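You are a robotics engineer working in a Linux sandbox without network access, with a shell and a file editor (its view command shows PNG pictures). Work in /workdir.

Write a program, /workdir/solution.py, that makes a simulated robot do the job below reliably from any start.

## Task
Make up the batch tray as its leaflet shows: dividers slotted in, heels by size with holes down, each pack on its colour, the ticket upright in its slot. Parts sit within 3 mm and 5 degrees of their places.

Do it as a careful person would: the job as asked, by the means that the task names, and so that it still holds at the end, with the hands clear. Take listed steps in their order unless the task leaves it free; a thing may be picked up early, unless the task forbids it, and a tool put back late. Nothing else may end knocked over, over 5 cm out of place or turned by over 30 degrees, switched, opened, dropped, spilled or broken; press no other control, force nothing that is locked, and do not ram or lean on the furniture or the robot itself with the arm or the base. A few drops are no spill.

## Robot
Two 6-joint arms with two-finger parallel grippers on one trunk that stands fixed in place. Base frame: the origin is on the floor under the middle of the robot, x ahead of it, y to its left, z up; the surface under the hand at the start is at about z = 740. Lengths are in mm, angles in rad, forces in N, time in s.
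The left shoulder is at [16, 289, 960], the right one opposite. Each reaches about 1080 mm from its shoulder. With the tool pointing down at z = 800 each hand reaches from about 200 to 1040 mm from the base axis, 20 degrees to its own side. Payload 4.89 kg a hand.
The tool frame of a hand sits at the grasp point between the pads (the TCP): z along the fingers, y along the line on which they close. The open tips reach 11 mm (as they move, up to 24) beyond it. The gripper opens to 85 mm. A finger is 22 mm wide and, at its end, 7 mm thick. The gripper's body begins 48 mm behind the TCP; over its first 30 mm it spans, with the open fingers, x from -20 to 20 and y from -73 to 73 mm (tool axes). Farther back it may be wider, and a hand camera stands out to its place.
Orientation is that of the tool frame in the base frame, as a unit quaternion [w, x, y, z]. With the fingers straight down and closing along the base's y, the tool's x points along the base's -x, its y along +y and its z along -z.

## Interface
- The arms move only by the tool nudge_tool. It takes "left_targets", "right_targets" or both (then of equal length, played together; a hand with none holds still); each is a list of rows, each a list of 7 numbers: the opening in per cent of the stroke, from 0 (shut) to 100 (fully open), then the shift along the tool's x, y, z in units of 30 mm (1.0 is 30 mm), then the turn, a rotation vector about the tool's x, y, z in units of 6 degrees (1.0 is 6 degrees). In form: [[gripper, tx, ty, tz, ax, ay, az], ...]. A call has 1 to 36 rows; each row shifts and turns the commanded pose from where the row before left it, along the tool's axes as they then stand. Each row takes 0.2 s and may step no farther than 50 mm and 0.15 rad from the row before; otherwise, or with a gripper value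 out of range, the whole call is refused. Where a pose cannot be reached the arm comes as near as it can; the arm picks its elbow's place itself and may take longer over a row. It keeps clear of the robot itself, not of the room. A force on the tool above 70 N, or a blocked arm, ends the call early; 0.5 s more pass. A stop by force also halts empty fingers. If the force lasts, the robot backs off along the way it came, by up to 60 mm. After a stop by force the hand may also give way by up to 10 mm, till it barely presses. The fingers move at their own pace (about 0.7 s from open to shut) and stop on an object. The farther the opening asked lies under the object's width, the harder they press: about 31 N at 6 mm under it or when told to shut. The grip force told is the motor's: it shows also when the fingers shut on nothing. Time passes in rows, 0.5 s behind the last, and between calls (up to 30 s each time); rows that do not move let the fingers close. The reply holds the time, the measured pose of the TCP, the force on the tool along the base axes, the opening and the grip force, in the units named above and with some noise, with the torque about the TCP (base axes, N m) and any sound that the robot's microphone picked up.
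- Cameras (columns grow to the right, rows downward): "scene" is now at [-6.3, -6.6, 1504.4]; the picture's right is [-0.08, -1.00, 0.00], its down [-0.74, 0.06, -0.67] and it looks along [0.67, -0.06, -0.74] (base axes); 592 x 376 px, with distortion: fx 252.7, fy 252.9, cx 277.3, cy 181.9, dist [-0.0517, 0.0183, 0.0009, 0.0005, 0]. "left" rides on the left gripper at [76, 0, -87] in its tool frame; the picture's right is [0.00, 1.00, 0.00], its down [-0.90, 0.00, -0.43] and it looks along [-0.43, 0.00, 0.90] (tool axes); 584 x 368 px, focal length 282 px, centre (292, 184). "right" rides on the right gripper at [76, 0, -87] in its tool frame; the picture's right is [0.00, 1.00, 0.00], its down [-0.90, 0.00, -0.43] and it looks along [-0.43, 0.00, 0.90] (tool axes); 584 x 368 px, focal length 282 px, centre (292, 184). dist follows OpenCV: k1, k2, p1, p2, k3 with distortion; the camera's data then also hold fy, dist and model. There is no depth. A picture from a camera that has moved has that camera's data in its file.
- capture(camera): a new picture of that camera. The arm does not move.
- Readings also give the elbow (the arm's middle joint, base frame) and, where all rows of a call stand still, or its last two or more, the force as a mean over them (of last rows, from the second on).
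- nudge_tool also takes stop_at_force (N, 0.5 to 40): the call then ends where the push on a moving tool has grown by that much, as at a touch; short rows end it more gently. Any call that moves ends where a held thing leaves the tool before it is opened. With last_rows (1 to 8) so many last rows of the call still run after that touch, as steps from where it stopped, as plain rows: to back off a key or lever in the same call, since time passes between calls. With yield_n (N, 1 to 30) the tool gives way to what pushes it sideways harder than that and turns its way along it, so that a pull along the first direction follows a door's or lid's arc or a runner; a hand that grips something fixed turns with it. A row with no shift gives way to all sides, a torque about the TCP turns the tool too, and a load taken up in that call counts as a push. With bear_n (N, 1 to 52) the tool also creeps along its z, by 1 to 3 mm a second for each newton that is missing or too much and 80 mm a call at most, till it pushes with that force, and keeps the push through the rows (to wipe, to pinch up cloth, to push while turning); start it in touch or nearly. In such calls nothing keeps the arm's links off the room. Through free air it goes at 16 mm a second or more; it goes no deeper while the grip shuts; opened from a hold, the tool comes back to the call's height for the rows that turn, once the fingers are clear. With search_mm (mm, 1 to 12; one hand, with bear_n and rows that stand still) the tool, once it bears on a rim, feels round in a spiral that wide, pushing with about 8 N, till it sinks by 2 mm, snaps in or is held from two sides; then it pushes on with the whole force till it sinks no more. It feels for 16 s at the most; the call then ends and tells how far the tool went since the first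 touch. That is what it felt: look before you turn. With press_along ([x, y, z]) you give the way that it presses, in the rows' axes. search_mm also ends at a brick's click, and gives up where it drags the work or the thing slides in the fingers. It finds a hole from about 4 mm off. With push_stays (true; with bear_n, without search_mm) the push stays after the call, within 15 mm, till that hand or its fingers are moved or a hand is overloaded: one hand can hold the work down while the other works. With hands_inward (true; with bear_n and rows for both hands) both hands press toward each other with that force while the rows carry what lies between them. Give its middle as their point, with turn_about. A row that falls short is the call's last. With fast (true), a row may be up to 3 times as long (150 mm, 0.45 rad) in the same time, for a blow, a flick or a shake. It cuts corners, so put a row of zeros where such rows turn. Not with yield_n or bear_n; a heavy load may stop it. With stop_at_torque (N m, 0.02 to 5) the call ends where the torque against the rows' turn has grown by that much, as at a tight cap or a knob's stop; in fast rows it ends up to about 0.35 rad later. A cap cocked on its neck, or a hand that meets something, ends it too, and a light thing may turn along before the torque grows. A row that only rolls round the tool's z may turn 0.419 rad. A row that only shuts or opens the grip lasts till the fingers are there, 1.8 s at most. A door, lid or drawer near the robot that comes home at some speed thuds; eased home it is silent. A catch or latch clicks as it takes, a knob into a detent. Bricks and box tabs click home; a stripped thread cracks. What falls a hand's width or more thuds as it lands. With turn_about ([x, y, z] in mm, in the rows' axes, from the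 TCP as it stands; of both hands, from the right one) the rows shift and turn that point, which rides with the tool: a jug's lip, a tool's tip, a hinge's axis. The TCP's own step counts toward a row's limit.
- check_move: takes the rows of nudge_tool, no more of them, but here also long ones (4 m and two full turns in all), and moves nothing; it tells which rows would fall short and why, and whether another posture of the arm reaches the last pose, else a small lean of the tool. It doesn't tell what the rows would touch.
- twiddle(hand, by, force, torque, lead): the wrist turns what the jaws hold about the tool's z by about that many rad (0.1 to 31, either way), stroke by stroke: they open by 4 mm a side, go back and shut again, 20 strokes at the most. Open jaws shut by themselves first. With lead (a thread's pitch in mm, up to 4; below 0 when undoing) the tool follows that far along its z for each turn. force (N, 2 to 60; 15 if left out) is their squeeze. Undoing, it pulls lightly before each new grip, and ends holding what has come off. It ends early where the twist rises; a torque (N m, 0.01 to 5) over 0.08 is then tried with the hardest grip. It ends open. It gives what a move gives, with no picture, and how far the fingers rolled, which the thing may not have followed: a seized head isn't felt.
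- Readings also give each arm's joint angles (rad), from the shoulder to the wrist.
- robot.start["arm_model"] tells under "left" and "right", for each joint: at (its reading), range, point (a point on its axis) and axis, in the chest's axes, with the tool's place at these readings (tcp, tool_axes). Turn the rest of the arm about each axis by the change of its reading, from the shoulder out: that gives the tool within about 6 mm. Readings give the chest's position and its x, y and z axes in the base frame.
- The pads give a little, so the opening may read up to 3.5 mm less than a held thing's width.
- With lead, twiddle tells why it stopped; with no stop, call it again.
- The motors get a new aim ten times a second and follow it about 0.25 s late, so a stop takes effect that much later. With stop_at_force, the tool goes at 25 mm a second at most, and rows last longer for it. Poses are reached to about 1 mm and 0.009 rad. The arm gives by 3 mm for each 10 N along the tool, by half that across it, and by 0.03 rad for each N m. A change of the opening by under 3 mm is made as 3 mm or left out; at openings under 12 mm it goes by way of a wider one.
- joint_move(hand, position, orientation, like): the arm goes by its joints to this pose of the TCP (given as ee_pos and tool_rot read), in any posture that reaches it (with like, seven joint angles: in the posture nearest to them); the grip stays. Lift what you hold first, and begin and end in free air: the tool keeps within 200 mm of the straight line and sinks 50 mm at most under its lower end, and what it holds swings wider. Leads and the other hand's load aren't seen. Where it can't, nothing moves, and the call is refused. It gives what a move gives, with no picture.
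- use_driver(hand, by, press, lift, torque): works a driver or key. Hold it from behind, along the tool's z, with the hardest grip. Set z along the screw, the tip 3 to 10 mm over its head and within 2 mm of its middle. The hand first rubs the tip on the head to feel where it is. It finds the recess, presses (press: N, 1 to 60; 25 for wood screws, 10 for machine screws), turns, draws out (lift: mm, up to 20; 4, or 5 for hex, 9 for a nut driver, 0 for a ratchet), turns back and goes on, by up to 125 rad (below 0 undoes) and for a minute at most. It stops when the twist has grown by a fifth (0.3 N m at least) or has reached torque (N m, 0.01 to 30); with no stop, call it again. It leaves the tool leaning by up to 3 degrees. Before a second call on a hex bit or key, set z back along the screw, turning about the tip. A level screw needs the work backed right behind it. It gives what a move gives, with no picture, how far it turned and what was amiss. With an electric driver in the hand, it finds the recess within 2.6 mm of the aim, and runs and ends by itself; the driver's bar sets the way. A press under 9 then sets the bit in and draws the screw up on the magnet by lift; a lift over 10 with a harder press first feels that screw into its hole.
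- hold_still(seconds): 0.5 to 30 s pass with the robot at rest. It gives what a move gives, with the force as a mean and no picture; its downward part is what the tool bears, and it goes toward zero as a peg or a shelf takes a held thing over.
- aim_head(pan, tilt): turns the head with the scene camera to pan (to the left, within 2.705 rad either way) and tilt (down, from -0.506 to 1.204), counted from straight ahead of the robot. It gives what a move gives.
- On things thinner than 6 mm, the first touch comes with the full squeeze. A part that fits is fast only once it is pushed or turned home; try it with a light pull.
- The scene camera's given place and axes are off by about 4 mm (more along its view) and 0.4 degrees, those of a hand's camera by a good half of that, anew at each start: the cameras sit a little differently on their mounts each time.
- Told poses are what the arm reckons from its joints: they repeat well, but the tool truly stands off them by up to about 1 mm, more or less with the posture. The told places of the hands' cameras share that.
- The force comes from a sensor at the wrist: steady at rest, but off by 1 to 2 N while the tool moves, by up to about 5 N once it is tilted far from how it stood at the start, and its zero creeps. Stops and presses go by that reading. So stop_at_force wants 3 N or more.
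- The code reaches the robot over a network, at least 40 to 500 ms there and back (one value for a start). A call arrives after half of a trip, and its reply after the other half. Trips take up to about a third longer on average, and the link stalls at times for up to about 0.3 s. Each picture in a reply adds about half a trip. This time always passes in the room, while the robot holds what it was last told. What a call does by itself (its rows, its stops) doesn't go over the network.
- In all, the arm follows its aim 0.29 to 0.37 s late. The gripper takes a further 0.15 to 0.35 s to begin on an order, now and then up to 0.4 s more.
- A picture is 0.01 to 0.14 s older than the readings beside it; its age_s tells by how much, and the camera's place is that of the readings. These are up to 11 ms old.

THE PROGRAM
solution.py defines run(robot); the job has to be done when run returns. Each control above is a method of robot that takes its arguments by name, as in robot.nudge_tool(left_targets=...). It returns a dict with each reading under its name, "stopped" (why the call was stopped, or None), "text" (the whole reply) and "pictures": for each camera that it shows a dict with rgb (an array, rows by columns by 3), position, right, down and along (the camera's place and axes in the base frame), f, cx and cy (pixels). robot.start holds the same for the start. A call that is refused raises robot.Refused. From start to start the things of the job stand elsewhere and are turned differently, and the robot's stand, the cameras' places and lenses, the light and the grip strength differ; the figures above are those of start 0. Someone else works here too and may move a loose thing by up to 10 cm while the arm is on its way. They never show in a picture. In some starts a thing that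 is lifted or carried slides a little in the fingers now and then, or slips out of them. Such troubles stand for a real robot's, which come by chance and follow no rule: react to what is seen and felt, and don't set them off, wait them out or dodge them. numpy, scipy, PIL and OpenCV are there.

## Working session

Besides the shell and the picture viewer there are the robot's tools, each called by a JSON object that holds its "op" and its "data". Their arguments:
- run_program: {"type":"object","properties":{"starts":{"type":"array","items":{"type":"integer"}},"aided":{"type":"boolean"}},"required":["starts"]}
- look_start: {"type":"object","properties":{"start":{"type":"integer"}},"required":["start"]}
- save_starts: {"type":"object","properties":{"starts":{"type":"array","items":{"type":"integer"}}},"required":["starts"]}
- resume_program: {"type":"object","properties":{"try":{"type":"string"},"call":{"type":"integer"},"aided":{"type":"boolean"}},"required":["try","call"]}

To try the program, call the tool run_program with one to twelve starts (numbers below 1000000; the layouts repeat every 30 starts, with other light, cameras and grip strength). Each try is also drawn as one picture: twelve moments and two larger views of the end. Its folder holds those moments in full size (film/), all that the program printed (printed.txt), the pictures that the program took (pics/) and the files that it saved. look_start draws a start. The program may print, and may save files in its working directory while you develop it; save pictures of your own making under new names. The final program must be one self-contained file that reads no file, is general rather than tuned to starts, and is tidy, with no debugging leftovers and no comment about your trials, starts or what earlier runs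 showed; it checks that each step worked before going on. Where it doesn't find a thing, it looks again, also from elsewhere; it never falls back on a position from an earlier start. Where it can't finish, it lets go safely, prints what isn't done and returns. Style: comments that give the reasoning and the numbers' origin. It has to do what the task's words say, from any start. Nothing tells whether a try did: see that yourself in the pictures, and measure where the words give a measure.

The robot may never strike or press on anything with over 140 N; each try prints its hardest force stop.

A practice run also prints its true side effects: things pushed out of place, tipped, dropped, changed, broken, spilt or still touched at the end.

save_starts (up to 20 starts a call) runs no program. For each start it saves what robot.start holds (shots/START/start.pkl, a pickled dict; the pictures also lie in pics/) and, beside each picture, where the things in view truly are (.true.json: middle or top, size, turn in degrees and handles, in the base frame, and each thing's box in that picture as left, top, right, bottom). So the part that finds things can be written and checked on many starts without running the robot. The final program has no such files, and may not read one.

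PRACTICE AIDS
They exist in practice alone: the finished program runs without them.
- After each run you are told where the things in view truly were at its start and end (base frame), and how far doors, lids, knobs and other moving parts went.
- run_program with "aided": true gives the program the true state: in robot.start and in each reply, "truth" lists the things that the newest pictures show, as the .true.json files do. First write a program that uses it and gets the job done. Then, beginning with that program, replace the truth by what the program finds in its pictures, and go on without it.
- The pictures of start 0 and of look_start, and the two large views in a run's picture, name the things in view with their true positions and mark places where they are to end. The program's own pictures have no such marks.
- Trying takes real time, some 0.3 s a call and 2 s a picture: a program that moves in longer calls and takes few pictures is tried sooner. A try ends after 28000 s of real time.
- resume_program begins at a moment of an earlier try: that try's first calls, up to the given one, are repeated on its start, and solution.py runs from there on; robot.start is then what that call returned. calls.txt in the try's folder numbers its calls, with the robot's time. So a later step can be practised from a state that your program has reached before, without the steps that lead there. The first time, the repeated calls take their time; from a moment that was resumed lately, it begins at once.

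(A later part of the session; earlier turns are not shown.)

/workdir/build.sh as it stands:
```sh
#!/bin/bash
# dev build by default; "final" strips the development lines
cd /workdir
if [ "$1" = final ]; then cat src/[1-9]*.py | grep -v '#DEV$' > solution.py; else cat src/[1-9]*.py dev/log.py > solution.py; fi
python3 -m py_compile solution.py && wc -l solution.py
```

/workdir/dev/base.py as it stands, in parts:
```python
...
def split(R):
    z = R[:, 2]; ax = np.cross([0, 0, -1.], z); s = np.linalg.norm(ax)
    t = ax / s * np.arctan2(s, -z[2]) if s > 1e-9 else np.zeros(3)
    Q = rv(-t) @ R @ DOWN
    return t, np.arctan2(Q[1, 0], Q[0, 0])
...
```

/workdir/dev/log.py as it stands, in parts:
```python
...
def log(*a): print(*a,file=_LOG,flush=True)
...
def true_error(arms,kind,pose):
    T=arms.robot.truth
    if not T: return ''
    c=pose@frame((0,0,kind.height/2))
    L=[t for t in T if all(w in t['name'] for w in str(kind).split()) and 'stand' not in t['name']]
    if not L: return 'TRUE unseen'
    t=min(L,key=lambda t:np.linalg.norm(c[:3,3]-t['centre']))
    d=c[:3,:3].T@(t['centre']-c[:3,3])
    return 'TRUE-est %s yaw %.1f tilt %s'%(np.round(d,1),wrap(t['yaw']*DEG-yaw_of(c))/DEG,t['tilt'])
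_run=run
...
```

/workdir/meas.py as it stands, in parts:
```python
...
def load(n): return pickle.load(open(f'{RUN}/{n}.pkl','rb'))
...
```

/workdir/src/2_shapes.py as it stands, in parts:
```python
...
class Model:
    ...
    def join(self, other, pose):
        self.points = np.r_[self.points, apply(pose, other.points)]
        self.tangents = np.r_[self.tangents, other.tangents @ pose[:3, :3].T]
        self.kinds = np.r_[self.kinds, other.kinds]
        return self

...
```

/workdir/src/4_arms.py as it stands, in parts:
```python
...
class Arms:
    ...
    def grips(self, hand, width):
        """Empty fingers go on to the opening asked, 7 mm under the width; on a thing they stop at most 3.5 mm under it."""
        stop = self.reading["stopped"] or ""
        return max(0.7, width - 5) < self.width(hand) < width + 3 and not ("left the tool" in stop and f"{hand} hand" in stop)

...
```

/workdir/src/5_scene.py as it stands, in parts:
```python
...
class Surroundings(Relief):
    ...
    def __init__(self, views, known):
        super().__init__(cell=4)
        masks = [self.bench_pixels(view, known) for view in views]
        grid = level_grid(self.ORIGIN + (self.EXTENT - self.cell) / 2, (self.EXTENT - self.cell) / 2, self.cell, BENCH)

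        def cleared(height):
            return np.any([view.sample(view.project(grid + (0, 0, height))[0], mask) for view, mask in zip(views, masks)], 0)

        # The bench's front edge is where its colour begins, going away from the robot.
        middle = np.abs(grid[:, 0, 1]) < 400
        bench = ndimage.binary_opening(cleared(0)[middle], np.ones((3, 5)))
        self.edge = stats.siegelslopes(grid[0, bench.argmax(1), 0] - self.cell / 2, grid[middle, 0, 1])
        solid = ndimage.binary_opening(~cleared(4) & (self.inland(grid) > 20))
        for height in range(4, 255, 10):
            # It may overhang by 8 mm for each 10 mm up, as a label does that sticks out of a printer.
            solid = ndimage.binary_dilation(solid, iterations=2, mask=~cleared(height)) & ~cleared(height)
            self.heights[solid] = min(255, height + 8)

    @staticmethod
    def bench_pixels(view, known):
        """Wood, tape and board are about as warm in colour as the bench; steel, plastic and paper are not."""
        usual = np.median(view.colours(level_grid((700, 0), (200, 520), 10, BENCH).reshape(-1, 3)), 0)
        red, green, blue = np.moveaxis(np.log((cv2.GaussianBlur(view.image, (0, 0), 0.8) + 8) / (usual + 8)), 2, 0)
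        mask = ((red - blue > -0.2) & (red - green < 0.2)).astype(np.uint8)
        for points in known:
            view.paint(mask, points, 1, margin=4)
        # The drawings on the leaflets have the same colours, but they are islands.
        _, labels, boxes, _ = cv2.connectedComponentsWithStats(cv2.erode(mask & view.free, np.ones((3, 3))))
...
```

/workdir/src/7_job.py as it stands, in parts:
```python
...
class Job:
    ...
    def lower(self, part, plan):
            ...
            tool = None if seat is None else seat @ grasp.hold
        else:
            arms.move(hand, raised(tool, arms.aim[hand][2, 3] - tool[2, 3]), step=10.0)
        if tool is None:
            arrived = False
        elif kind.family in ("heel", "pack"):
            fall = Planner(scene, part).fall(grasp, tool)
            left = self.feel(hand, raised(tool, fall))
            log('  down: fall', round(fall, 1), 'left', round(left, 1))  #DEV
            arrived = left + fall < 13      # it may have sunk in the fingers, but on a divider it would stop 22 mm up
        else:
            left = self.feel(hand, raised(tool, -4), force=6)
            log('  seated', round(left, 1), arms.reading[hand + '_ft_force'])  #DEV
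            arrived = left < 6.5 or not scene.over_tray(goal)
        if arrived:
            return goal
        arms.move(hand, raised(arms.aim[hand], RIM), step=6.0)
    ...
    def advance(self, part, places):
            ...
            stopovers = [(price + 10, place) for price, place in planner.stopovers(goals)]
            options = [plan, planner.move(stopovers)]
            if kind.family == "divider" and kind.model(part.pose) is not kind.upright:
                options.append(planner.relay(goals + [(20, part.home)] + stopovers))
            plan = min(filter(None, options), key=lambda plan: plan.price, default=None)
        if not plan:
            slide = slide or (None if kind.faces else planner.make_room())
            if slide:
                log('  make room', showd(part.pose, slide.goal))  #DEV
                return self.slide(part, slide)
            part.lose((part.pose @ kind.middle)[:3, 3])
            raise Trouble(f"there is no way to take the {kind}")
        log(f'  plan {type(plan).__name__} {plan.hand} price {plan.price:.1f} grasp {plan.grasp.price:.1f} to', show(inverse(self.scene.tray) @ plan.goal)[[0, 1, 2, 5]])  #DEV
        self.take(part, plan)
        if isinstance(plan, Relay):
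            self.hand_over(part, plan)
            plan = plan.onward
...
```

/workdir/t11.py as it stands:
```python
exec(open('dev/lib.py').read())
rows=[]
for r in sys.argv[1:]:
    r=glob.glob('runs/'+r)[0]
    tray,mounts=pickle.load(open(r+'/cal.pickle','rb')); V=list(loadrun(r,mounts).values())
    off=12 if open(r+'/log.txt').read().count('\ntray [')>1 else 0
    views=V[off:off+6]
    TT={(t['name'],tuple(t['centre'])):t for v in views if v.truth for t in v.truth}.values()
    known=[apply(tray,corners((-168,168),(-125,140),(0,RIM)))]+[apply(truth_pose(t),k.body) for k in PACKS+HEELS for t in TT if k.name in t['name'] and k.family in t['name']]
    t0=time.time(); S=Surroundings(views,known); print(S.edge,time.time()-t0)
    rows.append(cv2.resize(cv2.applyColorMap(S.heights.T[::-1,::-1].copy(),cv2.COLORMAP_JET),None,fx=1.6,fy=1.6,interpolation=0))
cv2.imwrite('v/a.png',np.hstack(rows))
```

```bash
cd /workdir; python3 - <<'E'
s=open('src/5_scene.py').read()
old=s[s.index("        for height in range(4, 255, 10):"):s.index("    @staticmethod\n    def bench_pixels")]
new='''        # Low down it may overhang its foot by up to 28 mm, as a label does that sticks out of a printer.
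        within = ndimage.distance_transform_edt(~solid) * self.cell <= 28
        for height in range(4, 255, 10):
            unseen = ~cleared(height)
            solid = ndimage.binary_dilation(solid, iterations=2, mask=unseen & within & (height < 100)) & unseen
            self.heights[solid] = min(255, height + 8)

'''
s=s.replace(old,new)
open('src/5_scene.py','w').write(s)
E
./build.sh; python3 t11.py '013_start36' '013_start37'
cat > dev/sum.py <<'E'
import sys,glob,re
# compact summary of runs: python3 dev/sum.py 014 [-v]
pat=sys.argv[1]; verbose='-v' in sys.argv
for r in sorted(glob.glob('runs/'+pat+'*')):
    try: L=open(r+'/log.txt').read().split('\n')
    except FileNotFoundError: print(r,'no log'); continue
    print('==',r); out=[]; cur=''
    for l in L:
        m=re.match(r'(\w+ )?(divider|heel|pack|ticket) t=([\d.]+)',l)
        if m: cur+=(' | ' if cur else '%s%s t=%s:'%(m.group(1) or '',m.group(2),m.group(3).split('.')[0]))
        elif l.startswith('  plan'):
            w=l.split(); cur+=f' {w[1][0]}-{w[2][0]} {w[4]}/{w[6]}'
        elif l.startswith('  slide'): cur+=' slide'
        elif l.startswith('  make room'): cur+=' makeroom'
        elif l.startswith('  down: fall'):
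            w=l.split()
            if float(w[2])>0 or float(w[4])>2: cur+=f' fall{w[2]} left{w[4]}'
        elif l.startswith('  found'): cur+=' [found %s]'%l[8:].replace('TRUE-est','').strip()
        elif l.startswith('  DONE'):
            v=re.findall(r'-?\d+\.?\d*',l); out.append(cur+' OK '+' '.join('%.1f'%float(x) for x in v)); cur=''
        elif l.startswith(('TROUBLE','FAILED','END','FINAL')): out.append(cur+' >>'+l); cur='   '
        elif 'left the tool' in l or 'thud' in l: cur+=' <%s>'%l.split()[0]+('thud' if 'thud' in l else 'slip')
    print('\n'.join(out+[cur]))
E
python3 dev/sum.py 013
```

```text
1810 solution.py
SiegelslopesResult(slope=np.float64(0.0), intercept=np.float64(598.0)) 1.0797743797302246
SiegelslopesResult(slope=np.float64(0.0), intercept=np.float64(402.0)) 0.8575866222381592
== runs/013_start36
long divider t=40: P-l 5.3/0.0 OK -0.7 0.4 0.1
long divider t=96: P-l 28.0/0.0 OK -0.8 0.1 0.0
short divider t=132: P-l 6.0/0.0 OK 0.5 0.4 -179.9
short divider t=171: P-l 6.1/0.0 OK 1.2 0.3 -179.9
large heel t=213: P-l 9.6/0.0 fall3.7 left0.5 OK 1.0 0.1 -0.8
large heel t=239: P-r 27.1/2.3 |  P-r 9.6/0.0 fall3.7 left3.0 |  slide OK 1.1 -0.5 0.5
medium heel t=319: P-r 10.0/0.0 fall4.3 left0.7 OK 1.0 -0.8 -0.1
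medium heel t=353: P-l 21.7/8.0 fall8.1 left0.7 OK -1.1 0.6 -0.5
small heel t=389: P-r 20.1/0.0 OK 0.9 -0.3 0.4
small heel t=427: P-l 56.5/2.3 >>TROUBLE the fingers did not get hold of the small heel
    [found [0.1 0.2 0. ] yaw -0.1 tilt 0] |  P-l 58.9/2.3 >>TROUBLE the fingers did not get hold of the small heel
    [found [0.2 0.4 0. ] yaw -0.0 tilt 0] |  P-l 63.1/8.0 fall8.4 left1.1 |  >>TROUBLE there is no way to take the small heel
    |  slide OK 0.2 0.3 0.6
red pack t=548: P-r 7.1/0.0 fall0.7 left0.1 OK -0.3 0.8 -0.9
white pack t=581: P-r 10.3/2.3 fall2.1 left0.6 |  slide OK 1.3 -0.2 -0.5
grey pack t=624: P-r 27.0/7.0 fall4.4 left0.6 OK -0.1 -1.3 2.4
ticket t=661: P-r 75.5/14.0 >>TROUBLE the ticket could not be put down
    [found [ 78.6 -78.7 108. ] yaw -3.9 tilt 15] |  P-l 93.1/15.3 >>TROUBLE the fingers did not get hold of the ticket
    [found [-166.8   38.9 -214.3] yaw -96.6 tilt 15] |  P-l 107.2/25.6 >>TROUBLE the ticket is not where it should be
    [found [-236.2   38.2  -94.9] yaw -127.4 tilt 15] |  P-l 98.8/15.3 >>TROUBLE the fingers did not get hold of the ticket
    [found [-215.1   69.4  -80.2] yaw -135.0 tilt 15] |  P-l 98.2/15.3 >>TROUBLE the fingers did not get hold of the ticket
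    [found [ 237.   -37.8 -116.6] yaw 55.1 tilt 15] |  P-l 100.8/15.3 >>TROUBLE the fingers did not get hold of the ticket
    [found [-158.7   68.8  -44.1] yaw -131.9 tilt 15] |  P-l 98.0/15.3 >>TROUBLE the fingers did not get hold of the ticket
    [found [-247.    42.9  -92.2] yaw -131.5 tilt 15] |  P-l 106.7/22.0 >>TROUBLE the fingers did not get hold of the ticket
    [found [182.5 -69.4 -83.5] yaw 54.2 tilt 15] |  P-l 99.4/15.3 >>TROUBLE the fingers did not get hold of the ticket
    [found [-79.2  79.7 107.9] yaw 176.2 tilt 15] |  P-l 94.5/15.3 >>TROUBLE the fingers did not get hold of the ticket
    [found [-172.2   38.8 -207.4] yaw -99.5 tilt 15] >>FAILED the ticket would not go into its place
    >>END 1148.2
   
== runs/013_start37
 [found [-0.9 -1.3 -0.6] yaw 0.4 tilt 0] [found [0.  0.6 0.2] yaw 0.1 tilt 0] [found [-0.3 -1.  -0.5] yaw 0.4 tilt 0] |  P-l 7.0/0.0 OK -0.1 -0.1 0.1
long divider t=194: P-l 23.1/8.5 |  P-r 13.5/0.0 |  P-r 14.4/0.0 |  P-r 14.4/0.0 |  P-r 23.3/4.7 OK 0.3 0.1 -0.1
short divider t=371: P-r 19.9/7.0 OK 0.3 -0.1 179.9
short divider t=413: P-l 13.6/8.7 OK 0.3 -0.0 179.9
large heel t=457: P-r 8.7/0.0 fall3.3 left0.9 OK -0.9 0.7 1.1
large heel t=493: P-l 22.6/9.3 <#236>slip >>TROUBLE the part has left the fingers
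    [found [-0.8 -0.8  0. ] yaw -0.4 tilt 0] |  >>TROUBLE there is no way to take the large heel
    |  >>TROUBLE there is no way to take the large heel
    |  >>TROUBLE there is no way to take the large heel
    |  >>TROUBLE there is no way to take the large heel
    |  >>TROUBLE there is no way to take the large heel
    |  >>TROUBLE there is no way to take the large heel
    |  >>TROUBLE there is no way to take the large heel
    |  >>TROUBLE there is no way to take the large heel
    |  >>TROUBLE there is no way to take the large heel
    >>FAILED the large heel would not go into its place
    >>END 557.8
   
```

View /workdir/v/a.png

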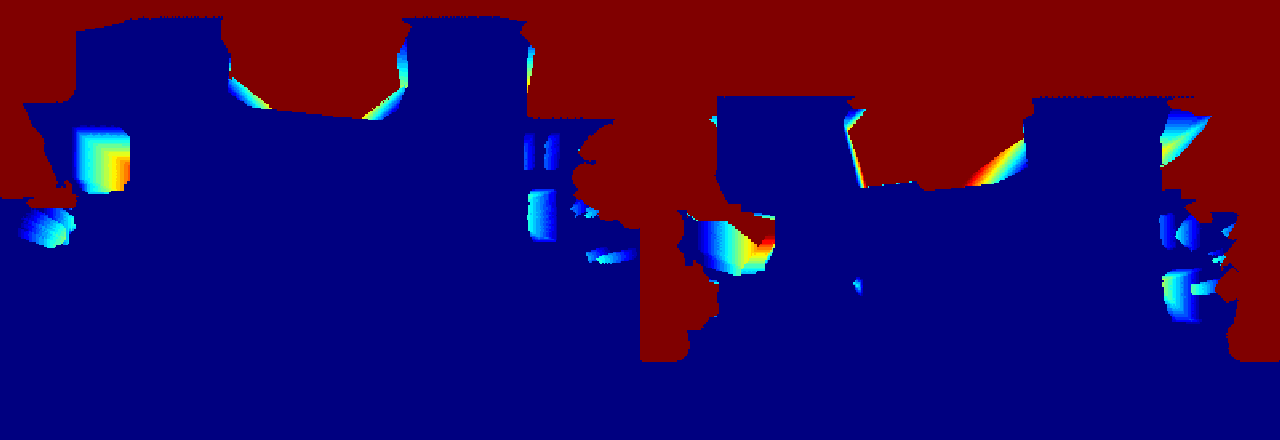

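{"op": "run_program", "data": {"starts": [36,37,38,49,51,54], "aided": true}}

```text
start 36: the program ran to its end; ended at 1092 s after 515 calls; force stops 0; side effects: none; picture: runs/014_start36/film.png
truly, at the start (base frame, mm): wooden batch tray middle [782.0, -2.0, 754.0], turned -86.0 degrees; small bare heel middle [654.0, -310.0, 748.0], turned -157.0 degrees; small bare heel middle [914.0, 420.0, 748.0], turned 156.0 degrees; banded pack of grey covers middle [729.0, -289.0, 751.0], turned 95.0 degrees; medium bare heel middle [701.0, 416.0, 749.0], turned 91.0 degrees; medium bare heel middle [684.0, -437.0, 749.0], turned 26.0 degrees; banded pack of white covers middle [956.0, -289.0, 751.0], turned 145.0 degrees; large bare heel middle [972.0, -418.0, 751.0], turned -55.0 degrees; large bare heel middle [814.0, 407.0, 751.0], turned -66.0 degrees; banded pack of red covers middle [830.0, -284.0, 751.0], turned -77.0 degrees; long divider middle [828.0, 306.0, 757.0], turned -1.0 degrees; short divider middle [827.0, 246.0, 757.0], turned -1.0 degrees; long divider middle [828.0, 276.0, 757.0], turned -1.0 degrees; short divider middle [826.0, 216.0, 757.0], turned -1.0 degrees; yellow batch ticket middle [975.0, 53.0, 775.0], turned -110.0 degrees; divider rack middle [827.0, 261.0, 747.0], turned -91.0 degrees
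truly, at the end (base frame, mm): wooden batch tray middle [781.0, -2.0, 754.0], turned -86.0 degrees; small bare heel middle [693.0, 29.0, 754.0], turned -86.0 degrees; small bare heel middle [689.0, 111.0, 754.0], turned -88.0 degrees; banded pack of grey covers middle [700.0, -90.0, 757.0], turned -87.0 degrees; medium bare heel middle [766.0, 115.0, 756.0], turned -86.0 degrees; medium bare heel middle [772.0, 34.0, 756.0], turned -87.0 degrees; banded pack of white covers middle [779.0, -86.0, 757.0], turned -88.0 degrees; large bare heel middle [849.0, 38.0, 757.0], turned -87.0 degrees; large bare heel middle [845.0, 120.0, 757.0], turned -86.0 degrees; banded pack of red covers middle [855.0, -79.0, 757.0], turned -86.0 degrees; long divider middle [812.0, 0.0, 757.0], turned -86.0 degrees; short divider middle [769.0, 75.0, 757.0], turned 4.0 degrees; long divider middle [734.0, -5.0, 757.0], turned -86.0 degrees; short divider middle [774.0, -7.0, 757.0], turned 4.0 degrees; yellow batch ticket middle [910.0, -76.0, 779.0], turned -86.0 degrees; star nut middle [663.0, -700.0, 749.0], turned -90.0 degrees
Trying again, as the red pack is not where it should be.
Trying again, as the ticket could not be put down.
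Trying again, as the ticket could not be put down.
Trying again, as the ticket could not be put down.
Trying again, as the ticket could not be put down.
Trying again, as the ticket could not be put down.
Trying again, as the ticket could not be put down.
Trying again, as the ticket could not be put down.
Trying again, as the ticket could not be put down.
Trying again, as the ticket could not be put down.
Trying again, as the ticket could not be put down.
the ticket would not go into its place

start 37: the program ran to its end; ended at 1265 s after 553 calls; force stops 0; side effects: none; picture: runs/014_start37/film.png
truly, at the start (base frame, mm): wooden batch tray middle [590.0, -23.0, 754.0], turned -89.0 degrees; small bare heel middle [522.0, -466.0, 748.0], turned -124.0 degrees; small bare heel middle [726.0, 365.0, 748.0], turned -138.0 degrees; banded pack of grey covers middle [697.0, -269.0, 751.0], turned -7.0 degrees; medium bare heel middle [526.0, 392.0, 749.0], turned 55.0 degrees; medium bare heel middle [655.0, -391.0, 749.0], turned 89.0 degrees; banded pack of white covers middle [839.0, -344.0, 751.0], turned -102.0 degrees; large bare heel middle [746.0, -414.0, 751.0], turned 96.0 degrees; large bare heel middle [632.0, 410.0, 751.0], turned -5.0 degrees; banded pack of red covers middle [538.0, -281.0, 751.0], turned -175.0 degrees; long divider middle [624.0, 294.0, 757.0], turned -3.0 degrees; short divider middle [620.0, 234.0, 757.0], turned -3.0 degrees; long divider middle [622.0, 264.0, 757.0], turned -3.0 degrees; short divider middle [619.0, 204.0, 757.0], turned -3.0 degrees; yellow batch ticket middle [767.0, 116.0, 775.0], turned -77.0 degrees; feed plate middle [560.0, -560.0, 761.0], turned 0.0 degrees
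truly, at the end (base frame, mm): wooden batch tray middle [589.0, -16.0, 754.0], turned -88.0 degrees; small bare heel middle [504.0, 17.0, 754.0], turned -87.0 degrees; small bare heel middle [501.0, 99.0, 754.0], turned -88.0 degrees; banded pack of grey covers middle [507.0, -101.0, 757.0], turned -87.0 degrees; medium bare heel middle [577.0, 102.0, 756.0], turned -86.0 degrees; medium bare heel middle [581.0, 21.0, 756.0], turned -88.0 degrees; banded pack of white covers middle [586.0, -98.0, 757.0], turned -89.0 degrees; large bare heel middle [655.0, 105.0, 757.0], turned -85.0 degrees; large bare heel middle [659.0, 23.0, 757.0], turned -88.0 degrees; banded pack of red covers middle [664.0, -96.0, 757.0], turned -89.0 degrees; long divider middle [621.0, -15.0, 757.0], turned -88.0 degrees; short divider middle [579.0, 62.0, 757.0], turned 2.0 degrees; long divider middle [543.0, -18.0, 757.0], turned -88.0 degrees; short divider middle [582.0, -21.0, 757.0], turned 2.0 degrees; yellow batch ticket middle [771.0, 111.0, 775.0], turned 103.0 degrees; address label middle [653.0, 535.0, 815.0], turned -90.0 degrees
The ticket did not go in and is put aside.
The ticket did not go in and is put aside.
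Trying again, as the part has left the fingers.
The ticket did not go in and is put aside.
The ticket did not go in and is put aside.
The ticket did not go in and is put aside.
The ticket did not go in and is put aside.
The ticket did not go in and is put aside.
The ticket did not go in and is put aside.
The ticket did not go in and is put aside.
the ticket would not go into its place

start 38: the program ran to its end; ended at 772 s after 321 calls; force stops 0; side effects: none; picture: runs/014_start38/film.png
truly, at the start (base frame, mm): wooden batch tray middle [743.0, 56.0, 754.0], turned -87.0 degrees; small bare heel middle [620.0, -400.0, 748.0], turned -51.0 degrees; small bare heel middle [1016.0, 476.0, 748.0], turned -95.0 degrees; banded pack of grey covers middle [630.0, -228.0, 751.0], turned 9.0 degrees; medium bare heel middle [619.0, 509.0, 749.0], turned -33.0 degrees; medium bare heel middle [725.0, -365.0, 749.0], turned -80.0 degrees; banded pack of white covers middle [877.0, -210.0, 751.0], turned -32.0 degrees; large bare heel middle [822.0, -375.0, 751.0], turned 76.0 degrees; large bare heel middle [781.0, 434.0, 751.0], turned -84.0 degrees; banded pack of red covers middle [750.0, -232.0, 751.0], turned -86.0 degrees; long divider middle [749.0, 352.0, 757.0], turned 1.0 degrees; short divider middle [750.0, 292.0, 757.0], turned 1.0 degrees; long divider middle [749.0, 322.0, 757.0], turned 1.0 degrees; short divider middle [751.0, 262.0, 757.0], turned 1.0 degrees; yellow batch ticket middle [928.0, 36.0, 775.0], turned -96.0 degrees; feed plate middle [710.0, -510.0, 761.0], turned 0.0 degrees
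truly, at the end (base frame, mm): wooden batch tray middle [743.0, 57.0, 754.0], turned -86.0 degrees; small bare heel middle [655.0, 87.0, 754.0], turned -87.0 degrees; small bare heel middle [648.0, 170.0, 754.0], turned -86.0 degrees; banded pack of grey covers middle [664.0, -30.0, 757.0], turned -85.0 degrees; medium bare heel middle [727.0, 174.0, 756.0], turned -88.0 degrees; medium bare heel middle [734.0, 93.0, 756.0], turned -85.0 degrees; banded pack of white covers middle [741.0, -23.0, 757.0], turned -87.0 degrees; large bare heel middle [811.0, 98.0, 757.0], turned -86.0 degrees; large bare heel middle [805.0, 179.0, 757.0], turned -86.0 degrees; banded pack of red covers middle [820.0, -18.0, 757.0], turned -87.0 degrees; long divider middle [774.0, 60.0, 757.0], turned -86.0 degrees; short divider middle [730.0, 134.0, 757.0], turned 4.0 degrees; long divider middle [697.0, 54.0, 757.0], turned -86.0 degrees; short divider middle [736.0, 53.0, 757.0], turned 4.0 degrees; yellow batch ticket middle [873.0, -14.0, 779.0], turned -86.0 degrees; star nut middle [613.0, -650.0, 749.0], turned -90.0 degrees
Trying again, as the ticket could not be put down.
Trying again, as the ticket could not be put down.

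start 49: the program ran to its end; ended at 669 s after 312 calls; force stops 0; side effects: none; picture: runs/014_start49/film.png
truly, at the start (base frame, mm): wooden batch tray middle [778.0, 46.0, 754.0], turned -100.0 degrees; small bare heel middle [684.0, -342.0, 748.0], turned 15.0 degrees; small bare heel middle [1005.0, 426.0, 748.0], turned 47.0 degrees; banded pack of grey covers middle [753.0, -228.0, 751.0], turned -8.0 degrees; medium bare heel middle [676.0, 467.0, 749.0], turned -99.0 degrees; medium bare heel middle [824.0, -322.0, 749.0], turned 74.0 degrees; banded pack of white covers middle [989.0, -33.0, 751.0], turned -94.0 degrees; large bare heel middle [898.0, -210.0, 751.0], turned 66.0 degrees; large bare heel middle [756.0, 439.0, 751.0], turned -157.0 degrees; banded pack of red covers middle [959.0, -346.0, 751.0], turned 7.0 degrees; long divider middle [805.0, 350.0, 757.0], turned 0.0 degrees; short divider middle [805.0, 290.0, 757.0], turned 0.0 degrees; long divider middle [805.0, 320.0, 757.0], turned 0.0 degrees; short divider middle [805.0, 260.0, 757.0], turned 0.0 degrees; yellow batch ticket middle [992.0, 174.0, 775.0], turned -100.0 degrees; divider rack middle [805.0, 305.0, 747.0], turned -90.0 degrees
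truly, at the end (base frame, mm): wooden batch tray middle [777.0, 46.0, 754.0], turned -100.0 degrees; small bare heel middle [701.0, 97.0, 754.0], turned -101.0 degrees; small bare heel middle [715.0, 178.0, 754.0], turned -100.0 degrees; banded pack of grey covers middle [680.0, -19.0, 757.0], turned -99.0 degrees; medium bare heel middle [792.0, 164.0, 756.0], turned -99.0 degrees; medium bare heel middle [775.0, 84.0, 756.0], turned -104.0 degrees; banded pack of white covers middle [756.0, -33.0, 757.0], turned -100.0 degrees; large bare heel middle [853.0, 69.0, 757.0], turned -102.0 degrees; large bare heel middle [868.0, 150.0, 757.0], turned -101.0 degrees; banded pack of red covers middle [832.0, -47.0, 757.0], turned -101.0 degrees; long divider middle [808.0, 41.0, 757.0], turned -100.0 degrees; short divider middle [784.0, 124.0, 757.0], turned -10.0 degrees; long divider middle [731.0, 54.0, 757.0], turned -100.0 degrees; short divider middle [769.0, 43.0, 757.0], turned -10.0 degrees; yellow batch ticket middle [885.0, -56.0, 779.0], turned -100.0 degrees; star nut middle [663.0, -650.0, 749.0], turned -90.0 degrees
Trying again, as the ticket could not be put down.

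start 51: the program ran to its end; ended at 892 s after 439 calls; force stops 0; side effects: none; picture: runs/014_start51/film.png
truly, at the start (base frame, mm): wooden batch tray middle [777.0, 115.0, 754.0], turned -90.0 degrees; small bare heel middle [670.0, -368.0, 748.0], turned -94.0 degrees; small bare heel middle [884.0, 485.0, 748.0], turned -121.0 degrees; banded pack of grey covers middle [697.0, -190.0, 751.0], turned -99.0 degrees; medium bare heel middle [666.0, 517.0, 749.0], turned 136.0 degrees; medium bare heel middle [812.0, -333.0, 749.0], turned -165.0 degrees; banded pack of white covers middle [964.0, -221.0, 751.0], turned 27.0 degrees; large bare heel middle [990.0, -328.0, 751.0], turned 40.0 degrees; large bare heel middle [776.0, 462.0, 751.0], turned 41.0 degrees; banded pack of red covers middle [821.0, -191.0, 751.0], turned -99.0 degrees; long divider middle [805.0, 400.0, 757.0], turned 0.0 degrees; short divider middle [805.0, 340.0, 757.0], turned 0.0 degrees; long divider middle [805.0, 370.0, 757.0], turned 0.0 degrees; short divider middle [805.0, 310.0, 757.0], turned 0.0 degrees; yellow batch ticket middle [950.0, 156.0, 775.0], turned -86.0 degrees; divider rack middle [805.0, 355.0, 747.0], turned -90.0 degrees
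truly, at the end (base frame, mm): wooden batch tray middle [780.0, 117.0, 754.0], turned -89.0 degrees; small bare heel middle [694.0, 153.0, 754.0], turned -88.0 degrees; small bare heel middle [692.0, 234.0, 754.0], turned -89.0 degrees; banded pack of grey covers middle [696.0, 34.0, 757.0], turned -88.0 degrees; medium bare heel middle [770.0, 234.0, 756.0], turned -90.0 degrees; medium bare heel middle [771.0, 154.0, 755.0], turned -91.0 degrees; banded pack of white covers middle [774.0, 37.0, 757.0], turned -89.0 degrees; large bare heel middle [849.0, 155.0, 757.0], turned -89.0 degrees; large bare heel middle [848.0, 238.0, 757.0], turned -88.0 degrees; banded pack of red covers middle [853.0, 37.0, 757.0], turned -88.0 degrees; long divider middle [811.0, 118.0, 757.0], turned -89.0 degrees; short divider middle [771.0, 195.0, 757.0], turned 1.0 degrees; long divider middle [733.0, 116.0, 757.0], turned -89.0 degrees; short divider middle [773.0, 113.0, 757.0], turned 1.0 degrees; yellow batch ticket middle [948.0, 151.0, 763.0], turned -86.0 degrees; star nut middle [663.0, -600.0, 749.0], turned -90.0 degrees
Trying again, as the fingers did not get hold of the grey pack.
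The ticket did not go in and is put aside.
The ticket did not go in and is put aside.
The ticket did not go in and is put aside.
The ticket did not go in and is put aside.
the ticket was not found

start 54: the program ran to its end; ended at 884 s after 381 calls; force stops 0; side effects: none; picture: runs/014_start54/film.png
truly, at the start (base frame, mm): wooden batch tray middle [760.0, 48.0, 754.0], turned 100.0 degrees; small bare heel middle [725.0, -421.0, 748.0], turned 123.0 degrees; small bare heel middle [843.0, 404.0, 748.0], turned -24.0 degrees; banded pack of grey covers middle [684.0, -273.0, 751.0], turned 122.0 degrees; medium bare heel middle [740.0, 560.0, 749.0], turned 59.0 degrees; medium bare heel middle [808.0, -427.0, 749.0], turned 157.0 degrees; banded pack of white covers middle [939.0, -273.0, 751.0], turned -130.0 degrees; large bare heel middle [940.0, -399.0, 751.0], turned -59.0 degrees; large bare heel middle [766.0, 462.0, 751.0], turned 7.0 degrees; banded pack of red covers middle [801.0, -243.0, 751.0], turned -74.0 degrees; long divider middle [805.0, 350.0, 757.0], turned 0.0 degrees; short divider middle [805.0, 290.0, 757.0], turned 0.0 degrees; long divider middle [805.0, 320.0, 757.0], turned 0.0 degrees; short divider middle [805.0, 260.0, 757.0], turned 0.0 degrees; yellow batch ticket middle [989.0, 202.0, 775.0], turned -90.0 degrees; divider rack middle [805.0, 305.0, 747.0], turned -90.0 degrees
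truly, at the end (base frame, mm): wooden batch tray middle [758.0, 50.0, 754.0], turned 100.0 degrees; small bare heel middle [862.0, -55.0, 754.0], turned 100.0 degrees; small bare heel middle [847.0, 28.0, 754.0], turned 100.0 degrees; banded pack of grey covers middle [829.0, 145.0, 757.0], turned 101.0 degrees; medium bare heel middle [772.0, 14.0, 756.0], turned 99.0 degrees; medium bare heel middle [785.0, -66.0, 756.0], turned 99.0 degrees; banded pack of white covers middle [752.0, 133.0, 757.0], turned 99.0 degrees; large bare heel middle [707.0, -79.0, 757.0], turned 100.0 degrees; large bare heel middle [694.0, 2.0, 757.0], turned 99.0 degrees; banded pack of red covers middle [674.0, 120.0, 757.0], turned 98.0 degrees; long divider middle [727.0, 45.0, 757.0], turned 100.0 degrees; short divider middle [778.0, -26.0, 757.0], turned 9.0 degrees; long divider middle [804.0, 58.0, 757.0], turned 100.0 degrees; short divider middle [765.0, 55.0, 757.0], turned 9.0 degrees; yellow batch ticket middle [622.0, 109.0, 779.0], turned -80.0 degrees; star nut middle [663.0, -650.0, 749.0], turned -90.0 degrees
Trying again, as the fingers did not get hold of the medium heel.
Trying again, as the small heel is not where it should be.
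Trying again, as the ticket could not be put down.
the ticket was not found
```

```bash
cd /workdir; python3 dev/sum.py 014 | cut -c1-260 | awk '!/^(long|short|large|medium|small|red|white|grey).*:( P-[lr] [0-9.]+\/[0-9.]+)( fall[0-9.]+ left[0-9.]+)? OK/' | head -80; for s in 37 51; do echo $s; sed -n '/^ticket/,$p' runs/014_start$s/log.txt | head -36 | cut -c1-170; done
```

```text
== runs/014_start36
large heel t=224: P-r 28.0/2.3 |  P-l 9.8/0.0 fall4.7 left0.3 |  slide OK 1.1 -0.0 -1.0
small heel t=368: P-l 34.3/15.0 |  P-l 5.0/0.0 OK 0.7 0.1 -1.2
red pack t=463: P-r 8.1/0.0 fall1.3 left0.8 >>TROUBLE the red pack is not where it should be
    [found [-0.2 -0.5  0.2] yaw 0.2 tilt 0] |  slide OK -0.6 -0.6 0.3
ticket t=576: P-r 34.8/27.7 >>TROUBLE the ticket could not be put down
    [found [-0.2 -1.3 -1.7] yaw 0.1 tilt 0] |  P-r 11.5/4.7 >>TROUBLE the ticket could not be put down
    [found [-0.3 -0.7 -1.6] yaw -0.4 tilt 0] |  P-r 11.5/4.7 >>TROUBLE the ticket could not be put down
    [found [-0.   0.6 -1.7] yaw 179.7 tilt 0] |  P-r 11.5/4.7 >>TROUBLE the ticket could not be put down
    [found [ 0.2 -0.8 -1.9] yaw -0.2 tilt 0] |  P-r 11.5/4.7 >>TROUBLE the ticket could not be put down
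    [found [ 0.3 -0.7 -1.6] yaw -0.1 tilt 0] |  P-r 11.5/4.7 >>TROUBLE the ticket could not be put down
    [found [ 0.  -0.6 -1. ] yaw -0.4 tilt 14] |  P-r 11.5/4.7 >>TROUBLE the ticket could not be put down
    [found [ 0.3 -0.1 -2. ] yaw -179.1 tilt 0] |  P-r 13.8/7.0 >>TROUBLE the ticket could not be put down
    [found [ 0.2 -0.3 -1.7] yaw 0.4 tilt 0] |  P-r 11.5/4.7 >>TROUBLE the ticket could not be put down
    [found [-0.5 -1.1 -1.5] yaw 0.4 tilt 0] |  P-r 11.5/4.7 >>TROUBLE the ticket could not be put down
    [found [-0.3 -1.6 -1.3] yaw 0.4 tilt 0] >>FAILED the ticket would not go into its place
    >>END 1092.0
   
== runs/014_start37
 [found [-0.7 -0.9  0.2] yaw 0.3 tilt 0] [found [-0.4 -0.9 -0.5] yaw 0.9 tilt 0] |  P-l 4.2/0.0 OK -0.0 -0.3 0.1
large heel t=316: P-l 20.1/7.0 fall7.3 left1.0 |  slide OK 0.3 -0.1 0.0
medium heel t=396: P-r 10.1/0.0 fall5.3 left1.1 |  slide OK -0.9 0.7 0.5
white pack t=533: P-r 8.2/0.0 fall2.8 left0.9 |  slide OK -0.1 1.8 -0.6
ticket t=598: P-l 10.8/4.7 [found [-0.5 -0.5 -0.5] yaw -0.1 tilt 0] |  P-l 10.8/4.7 [found [ 0.6  1.1 -0.1] yaw -179.6 tilt 3] |  P-l 18.8/12.7 <#353>slip >>TROUBLE the part has left the fingers
    [found [-0.1  0.7 -0.5] yaw 1.3 tilt 4] |  P-l 10.8/4.7 [found [-0.9 -1.2 -0.5] yaw -0.3 tilt 0] |  P-l 10.8/4.7 [found [-0.2 -0.5 -0.5] yaw 0.7 tilt 0] |  P-l 10.8/4.7 [found [-0.5 -0.7 -0.5] yaw 0.3 tilt 0] |  P-l 10.8/4.7 [found [-0.9 -1.6  0.5] yaw 0.7
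    >>END 1264.9
   
== runs/014_start38
large heel t=254: P-r 10.6/0.0 fall4.7 left1.1 |  slide OK 1.6 -0.1 -0.1
white pack t=490: P-r 12.2/2.3 fall3.5 left1.1 |  slide |  slide OK -1.9 0.2 -0.9
ticket t=587: P-r 46.7/40.3 >>TROUBLE the ticket could not be put down
    [found [ 0.1  0.5 -0.8] yaw 179.9 tilt 0] |  P-l 8.9/2.3 >>TROUBLE the ticket could not be put down
    [found [-0.1 -1.8  3.5] yaw -1.9 tilt 0] |  P-l 8.9/2.3 OK 0.6 0.4 -0.2
 >>END 771.7
   
== runs/014_start49
 [found [-0.2  0.4 -0.5] yaw -0.5 tilt 0] |  P-l 5.3/0.0 OK 0.0 -0.2 0.0
large heel t=225: P-l 9.6/0.0 fall4.3 left0.9 |  slide OK 0.8 0.1 -0.4
large heel t=267: P-r 14.9/2.3 fall5.3 left0.5 |  slide |  slide OK 1.0 -0.1 -1.8
medium heel t=336: P-l 10.6/0.0 fall5.3 left0.9 |  slide OK 0.1 0.5 1.1
ticket t=566: P-l 44.8/38.0 >>TROUBLE the ticket could not be put down
    [found [-0.8 -0.4  3.5] yaw 1.9 tilt 0] |  P-r 6.5/0.0 OK -1.0 0.0 0.1
 >>END 669.2
   
== runs/014_start51
large heel t=225: P-r 28.3/2.3 |  P-l 10.1/0.0 fall5.0 left1.0 |  slide OK 0.5 -0.1 0.1
white pack t=446: P-r 11.8/2.3 fall3.1 left0.9 |  slide |  slide OK -1.5 -0.1 -0.5
grey pack t=505: P-r 7.8/0.0 >>TROUBLE the fingers did not get hold of the grey pack
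    [found [-0.2 -1.   0.2] yaw 0.0 tilt 0] |  P-r 7.9/0.0 fall2.7 left0.2 OK 0.1 -0.2 1.0
ticket t=560: P-l 19.3/12.7 [found [ 0.  -0.6 -0.5] yaw 0.2 tilt 0] |  P-l 19.3/12.7 [found [ 0.4  0.1 -0.5] yaw -0.7 tilt 0] |  P-l 19.3/12.7 [found [-0.3 -0.2 -0.5] yaw -0.1 tilt 0] |  P-l 19.3/12.7 >>FAILED the ticket was not found
    >>END 891.7
   
== runs/014_start54
 [found [ 1.3 -0.5 -0.5] yaw -0.1 tilt 0] |  P-l 5.5/0.0 OK 0.0 -0.1 0.1
large heel t=280: P-l 10.0/0.0 fall4.7 left1.0 |  slide OK 0.8 0.0 -0.7
medium heel t=333: P-r 21.9/8.0 fall8.7 left1.0 |  slide OK 0.1 0.2 -0.0
medium heel t=382: P-l 17.9/4.7 >>TROUBLE the fingers did not get hold of the medium heel
    [found [-1.2 -0.6  0.5] yaw -0.7 tilt 0] |  P-l 11.1/0.0 fall5.3 left0.6 |  slide OK -0.2 -0.5 -0.5
small heel t=496: P-l 6.2/0.0 >>TROUBLE the small heel is not where it should be
    [found [-0.5 -0.5  0. ] yaw 0.3 tilt 0] |  slide OK 1.3 0.7 0.0
red pack t=567: P-r 7.6/0.0 fall1.3 left1.3 |  slide OK 1.9 0.3 -1.6
ticket t=695: P-l 37.7/32.0 >>TROUBLE the ticket could not be put down
    >>FAILED the ticket was not found
    >>END 883.5
   
37
ticket t=598.2 at [768.   115.86 748.     0.     0.   -77.86] off [-214.05   56.35    2.      0.      0.     10.85]
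  plan Plan left price 10.8 grasp 4.7 to [ 82. 132.   6. 180.]
  #295 picture left
  look 0.98 [0.   0.49 0.27] TRUE-est [-0.4 -1.4 -0.5] yaw 0.6 tilt 0
  grip 1.6 of 2.0 opening 30 [0.0, 0.5, 1.0]
  carry lifts [ 0 75 75 75 75 75 90 90 90 90 90 90 75 75 75  0  0  0  0  0  0  0  0  0  0  0  0  0  0  0  0  1  1  1  1  1  1]
  #302 picture left
  held TRUE-est [ 0.8  0.4 -2.8] yaw -0.2 tilt 0
  tray 0.98 [-0.21 -0.33  0.07]
  end in 1.1 [0.0, 0.3, 0.2]
  #305 t=635.3 stopped: stopped in row 17 (left hand): the force on the tool changed by as much as was asked; the commanded pose now lies on the row's line, as far along 
  at wall True 2.1 [-0.5, -0.1, 0.2]
  level False [-0.3, -0.1, -0.9] [0.06, -0.1, -0.04]
  #307 t=640.4 stopped: stopped in row 4 (left hand): the force on the tool changed by as much as was asked; the commanded pose now lies on the row's line, as far along a
  seated 12.9 [-0.4, -0.3, -0.2]
  carry lifts [ 0  0  0  0  0  0  0  0  0  0  0  0  0  0  0  0  0  0  0  0  0  0 75 75 75 75 90 90 90 90 90 90 75 75 75 75 75]
  #312 t=659.4 stopped: stopped in row 32 (left hand): the force on the tool changed by as much as was asked; the commanded pose now lies on the row's line, as far along 
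  seated 6.9 [-0.4, 0.6, 1.7]
  #317 picture left
  #319 picture left
  #321 picture left
  upright ticket 0.89 [769.55 114.63 748.     0.     0.   -77.88]
  found TRUE-est [-0.5 -0.5 -0.5] yaw -0.1 tilt 0
ticket t=677.1 at [769.55 114.63 748.     0.     0.   -77.88] off [-212.36   58.35    2.      0.      0.     10.76]
  plan Plan left price 10.8 grasp 4.7 to [ 82. 132.   6. 180.]
  #323 picture left
  look 0.99 [ 0.   -0.03  0.35] TRUE-est [-0.5 -0.4 -0.5] yaw -0.5 tilt 0
  grip 1.6 of 2.0 opening 30 [-0.3, 0.6, 0.9]
  carry lifts [75 75 75 75 90 90 90 90 90 90 90 90 75 75 75 75  0  0  0  0  0  0  0  0  0  0  0  0  0  0  0  1  1  1  1  1  1]
  #330 picture left
  held TRUE-est [-0.3  0.4 -5.1] yaw 0.4 tilt 0
  tray 0.98 [-0.73 -0.06  0.17]
  #332 t=704.4 stopped: stopped in row 9 (left hand): the force on the tool changed by as much as was asked; the commanded pose now lies on the row's line, as far along a
  end in 6.0 [-0.5, 0.3, 1.0]
  carry lifts [ 0  0  0  0  0  0  0  0  0  0  0  0  0  0  0  0  0  0  0  0  0 60 75 75 75 90 90 90 90 90 90 90 90 75 75]
  #337 t=721.9 stopped: stopped in row 27 (left hand): the force on the tool changed by as much as was asked; the commanded pose now lies on the row's line, as far along 
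51
ticket t=560.4 at [951.14 156.47 748.     0.     0.   -86.46] off [-117.99   46.94    2.      0.      0.      2.35]
  plan Plan left price 19.3 grasp 12.7 to [ 82. 132.   6.  -0.]
  #285 picture left
  look 0.83 [ 0.   -0.74 -0.04] TRUE-est [ 0.4 -0.4 -0.5] yaw 0.5 tilt 0
  grip 1.5 of 2.0 opening 39 [0.1, -0.3, 0.9]
  carry lifts [0 0 0 0 0]
  #291 picture left
  held TRUE-est [ 1.  -0.3 -1.5] yaw -0.0 tilt 0
  tray 0.98 [ 0.87 -0.92  0.07]
  end in 0.7 [0.5, 0.2, 1.1]
  #294 t=589.9 stopped: stopped in row 20 (left hand): the force on the tool changed by as much as was asked; the commanded pose now lies on the row's line, as far along 
  at wall True 3.0 [0.6, -0.2, 1.0]
  level False [0.5, 0.4, 0.6] [-0.03, -0.02, 0.03]
  #296 t=595.2 stopped: stopped in row 5 (left hand): the force on the tool changed by as much as was asked; the commanded pose now lies on the row's line, as far along a
  seated 11.1 [0.1, 0.1, 1.9]
  carry lifts [0 0 0 0 0]
  #300 t=603.0 stopped: stopped in row 14 (left hand): the force on the tool changed by as much as was asked; the commanded pose now lies on the row's line, as far along 
  seated 5.2 [-0.1, 0.2, 1.3]
  #305 picture left
  #307 picture left
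  #309 picture left
  upright ticket 0.88 [950.57 155.09 748.     0.     0.   -86.23]
  found TRUE-est [ 0.  -0.6 -0.5] yaw 0.2 tilt 0
ticket t=615.6 at [950.57 155.09 748.     0.     0.   -86.23] off [-117.28   47.31    2.      0.      0.      2.52]
  plan Plan left price 19.3 grasp 12.7 to [ 82. 132.   6.  -0.]
  #311 picture left
  look 0.84 [ 0.   -0.22 -0.26] TRUE-est [ 0.  -0.4 -0.5] yaw 0.5 tilt 0
  grip 1.5 of 2.0 opening 39 [0.2, 0.4, 0.9]
  carry lifts [0 0 0 0 0]
  #317 picture left
  held TRUE-est [-0.2 -0.  -0.7] yaw 0.0 tilt 0
  tray 0.98 [-0.53  0.11  0.12]
  end in 0.5 [0.0, 0.2, 1.3]
  #320 t=642.0 stopped: stopped in row 18 (left hand): the force on the tool changed by as much as was asked; the commanded pose now lies on the row's line, as far along 
  at wall True 1.8 [0.3, 0.0, 0.6]
  level False [-0.1, 0.8, 0.8] [-0.1, -0.03, 0.03]
```

```bash
cd /workdir; ls runs/014_start49 | grep -v '^p[0-9]' ; ls runs/014_start49/pics | head -5; ls runs/014_start49/film | head -20; python3 - <<'E'
import pickle,glob
f=sorted(glob.glob('runs/014_start49/p*.pkl'))[-1]
d=pickle.load(open(f,'rb'))
for t in d['truth'][:3]: print(t)
E
tail -25 runs/014_start51/log.txt | cut -c1-170
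```

```text
cal.pickle
calls.txt
film
film.png
log.txt
pics
printed.txt
solution.py
000_left.json
000_left.png
000_right.json
000_right.png
000_scene.json
00_0s.png
01_29s.png
02_87s.png
03_112s.png
04_143s.png
05_179s.png
06_224s.png
07_281s.png
08_349s.png
09_441s.png
10_552s.png
11_669s.png
{'name': 'wooden batch tray', 'centre': [777.0, 46.0, 754.0], 'size': [336.0, 264.0, 28.0], 'yaw': -100.0, 'tilt': 0, 'foot_top_z': [740.0, 768.0]}
{'name': 'small bare heel', 'centre': [701.0, 97.0, 754.0], 'size': [46.0, 39.0, 16.0], 'yaw': -101.0, 'tilt': 0, 'foot_top_z': [746.0, 762.0]}
{'name': 'small bare heel', 'centre': [715.0, 178.0, 754.0], 'size': [46.0, 39.0, 16.0], 'yaw': -100.0, 'tilt': 0, 'foot_top_z': [746.0, 762.0]}
  #411 picture right
  #413 picture left
  #414 picture right
  upright ticket 0.38 [909.59 160.58 748.     0.     0.   -44.01]
  tumbled 0.0 None
  #417 picture left
  #419 picture left
  #421 picture left
  upright ticket 0.18 [ 959.25  147.44  748.     -0.     -0.   -164.92]
  tumbled 0.0 None
  #424 picture left
  #425 picture right
  #427 picture left
  #428 picture right
  #430 picture left
  #431 picture right
  upright ticket 0.39 [ 929.42  550.85  748.     -0.     -0.   -137.48]
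  tumbled 0.0 None
  #434 picture left
  #436 picture left
  #438 picture left
  upright ticket 0.29 [ 913.4   541.78  748.     -0.     -0.   -170.66]
  tumbled 0.49 [845.91 546.47 739.99  31.69   1.28  -0.01]
FAILED the ticket was not found
END 891.7
```

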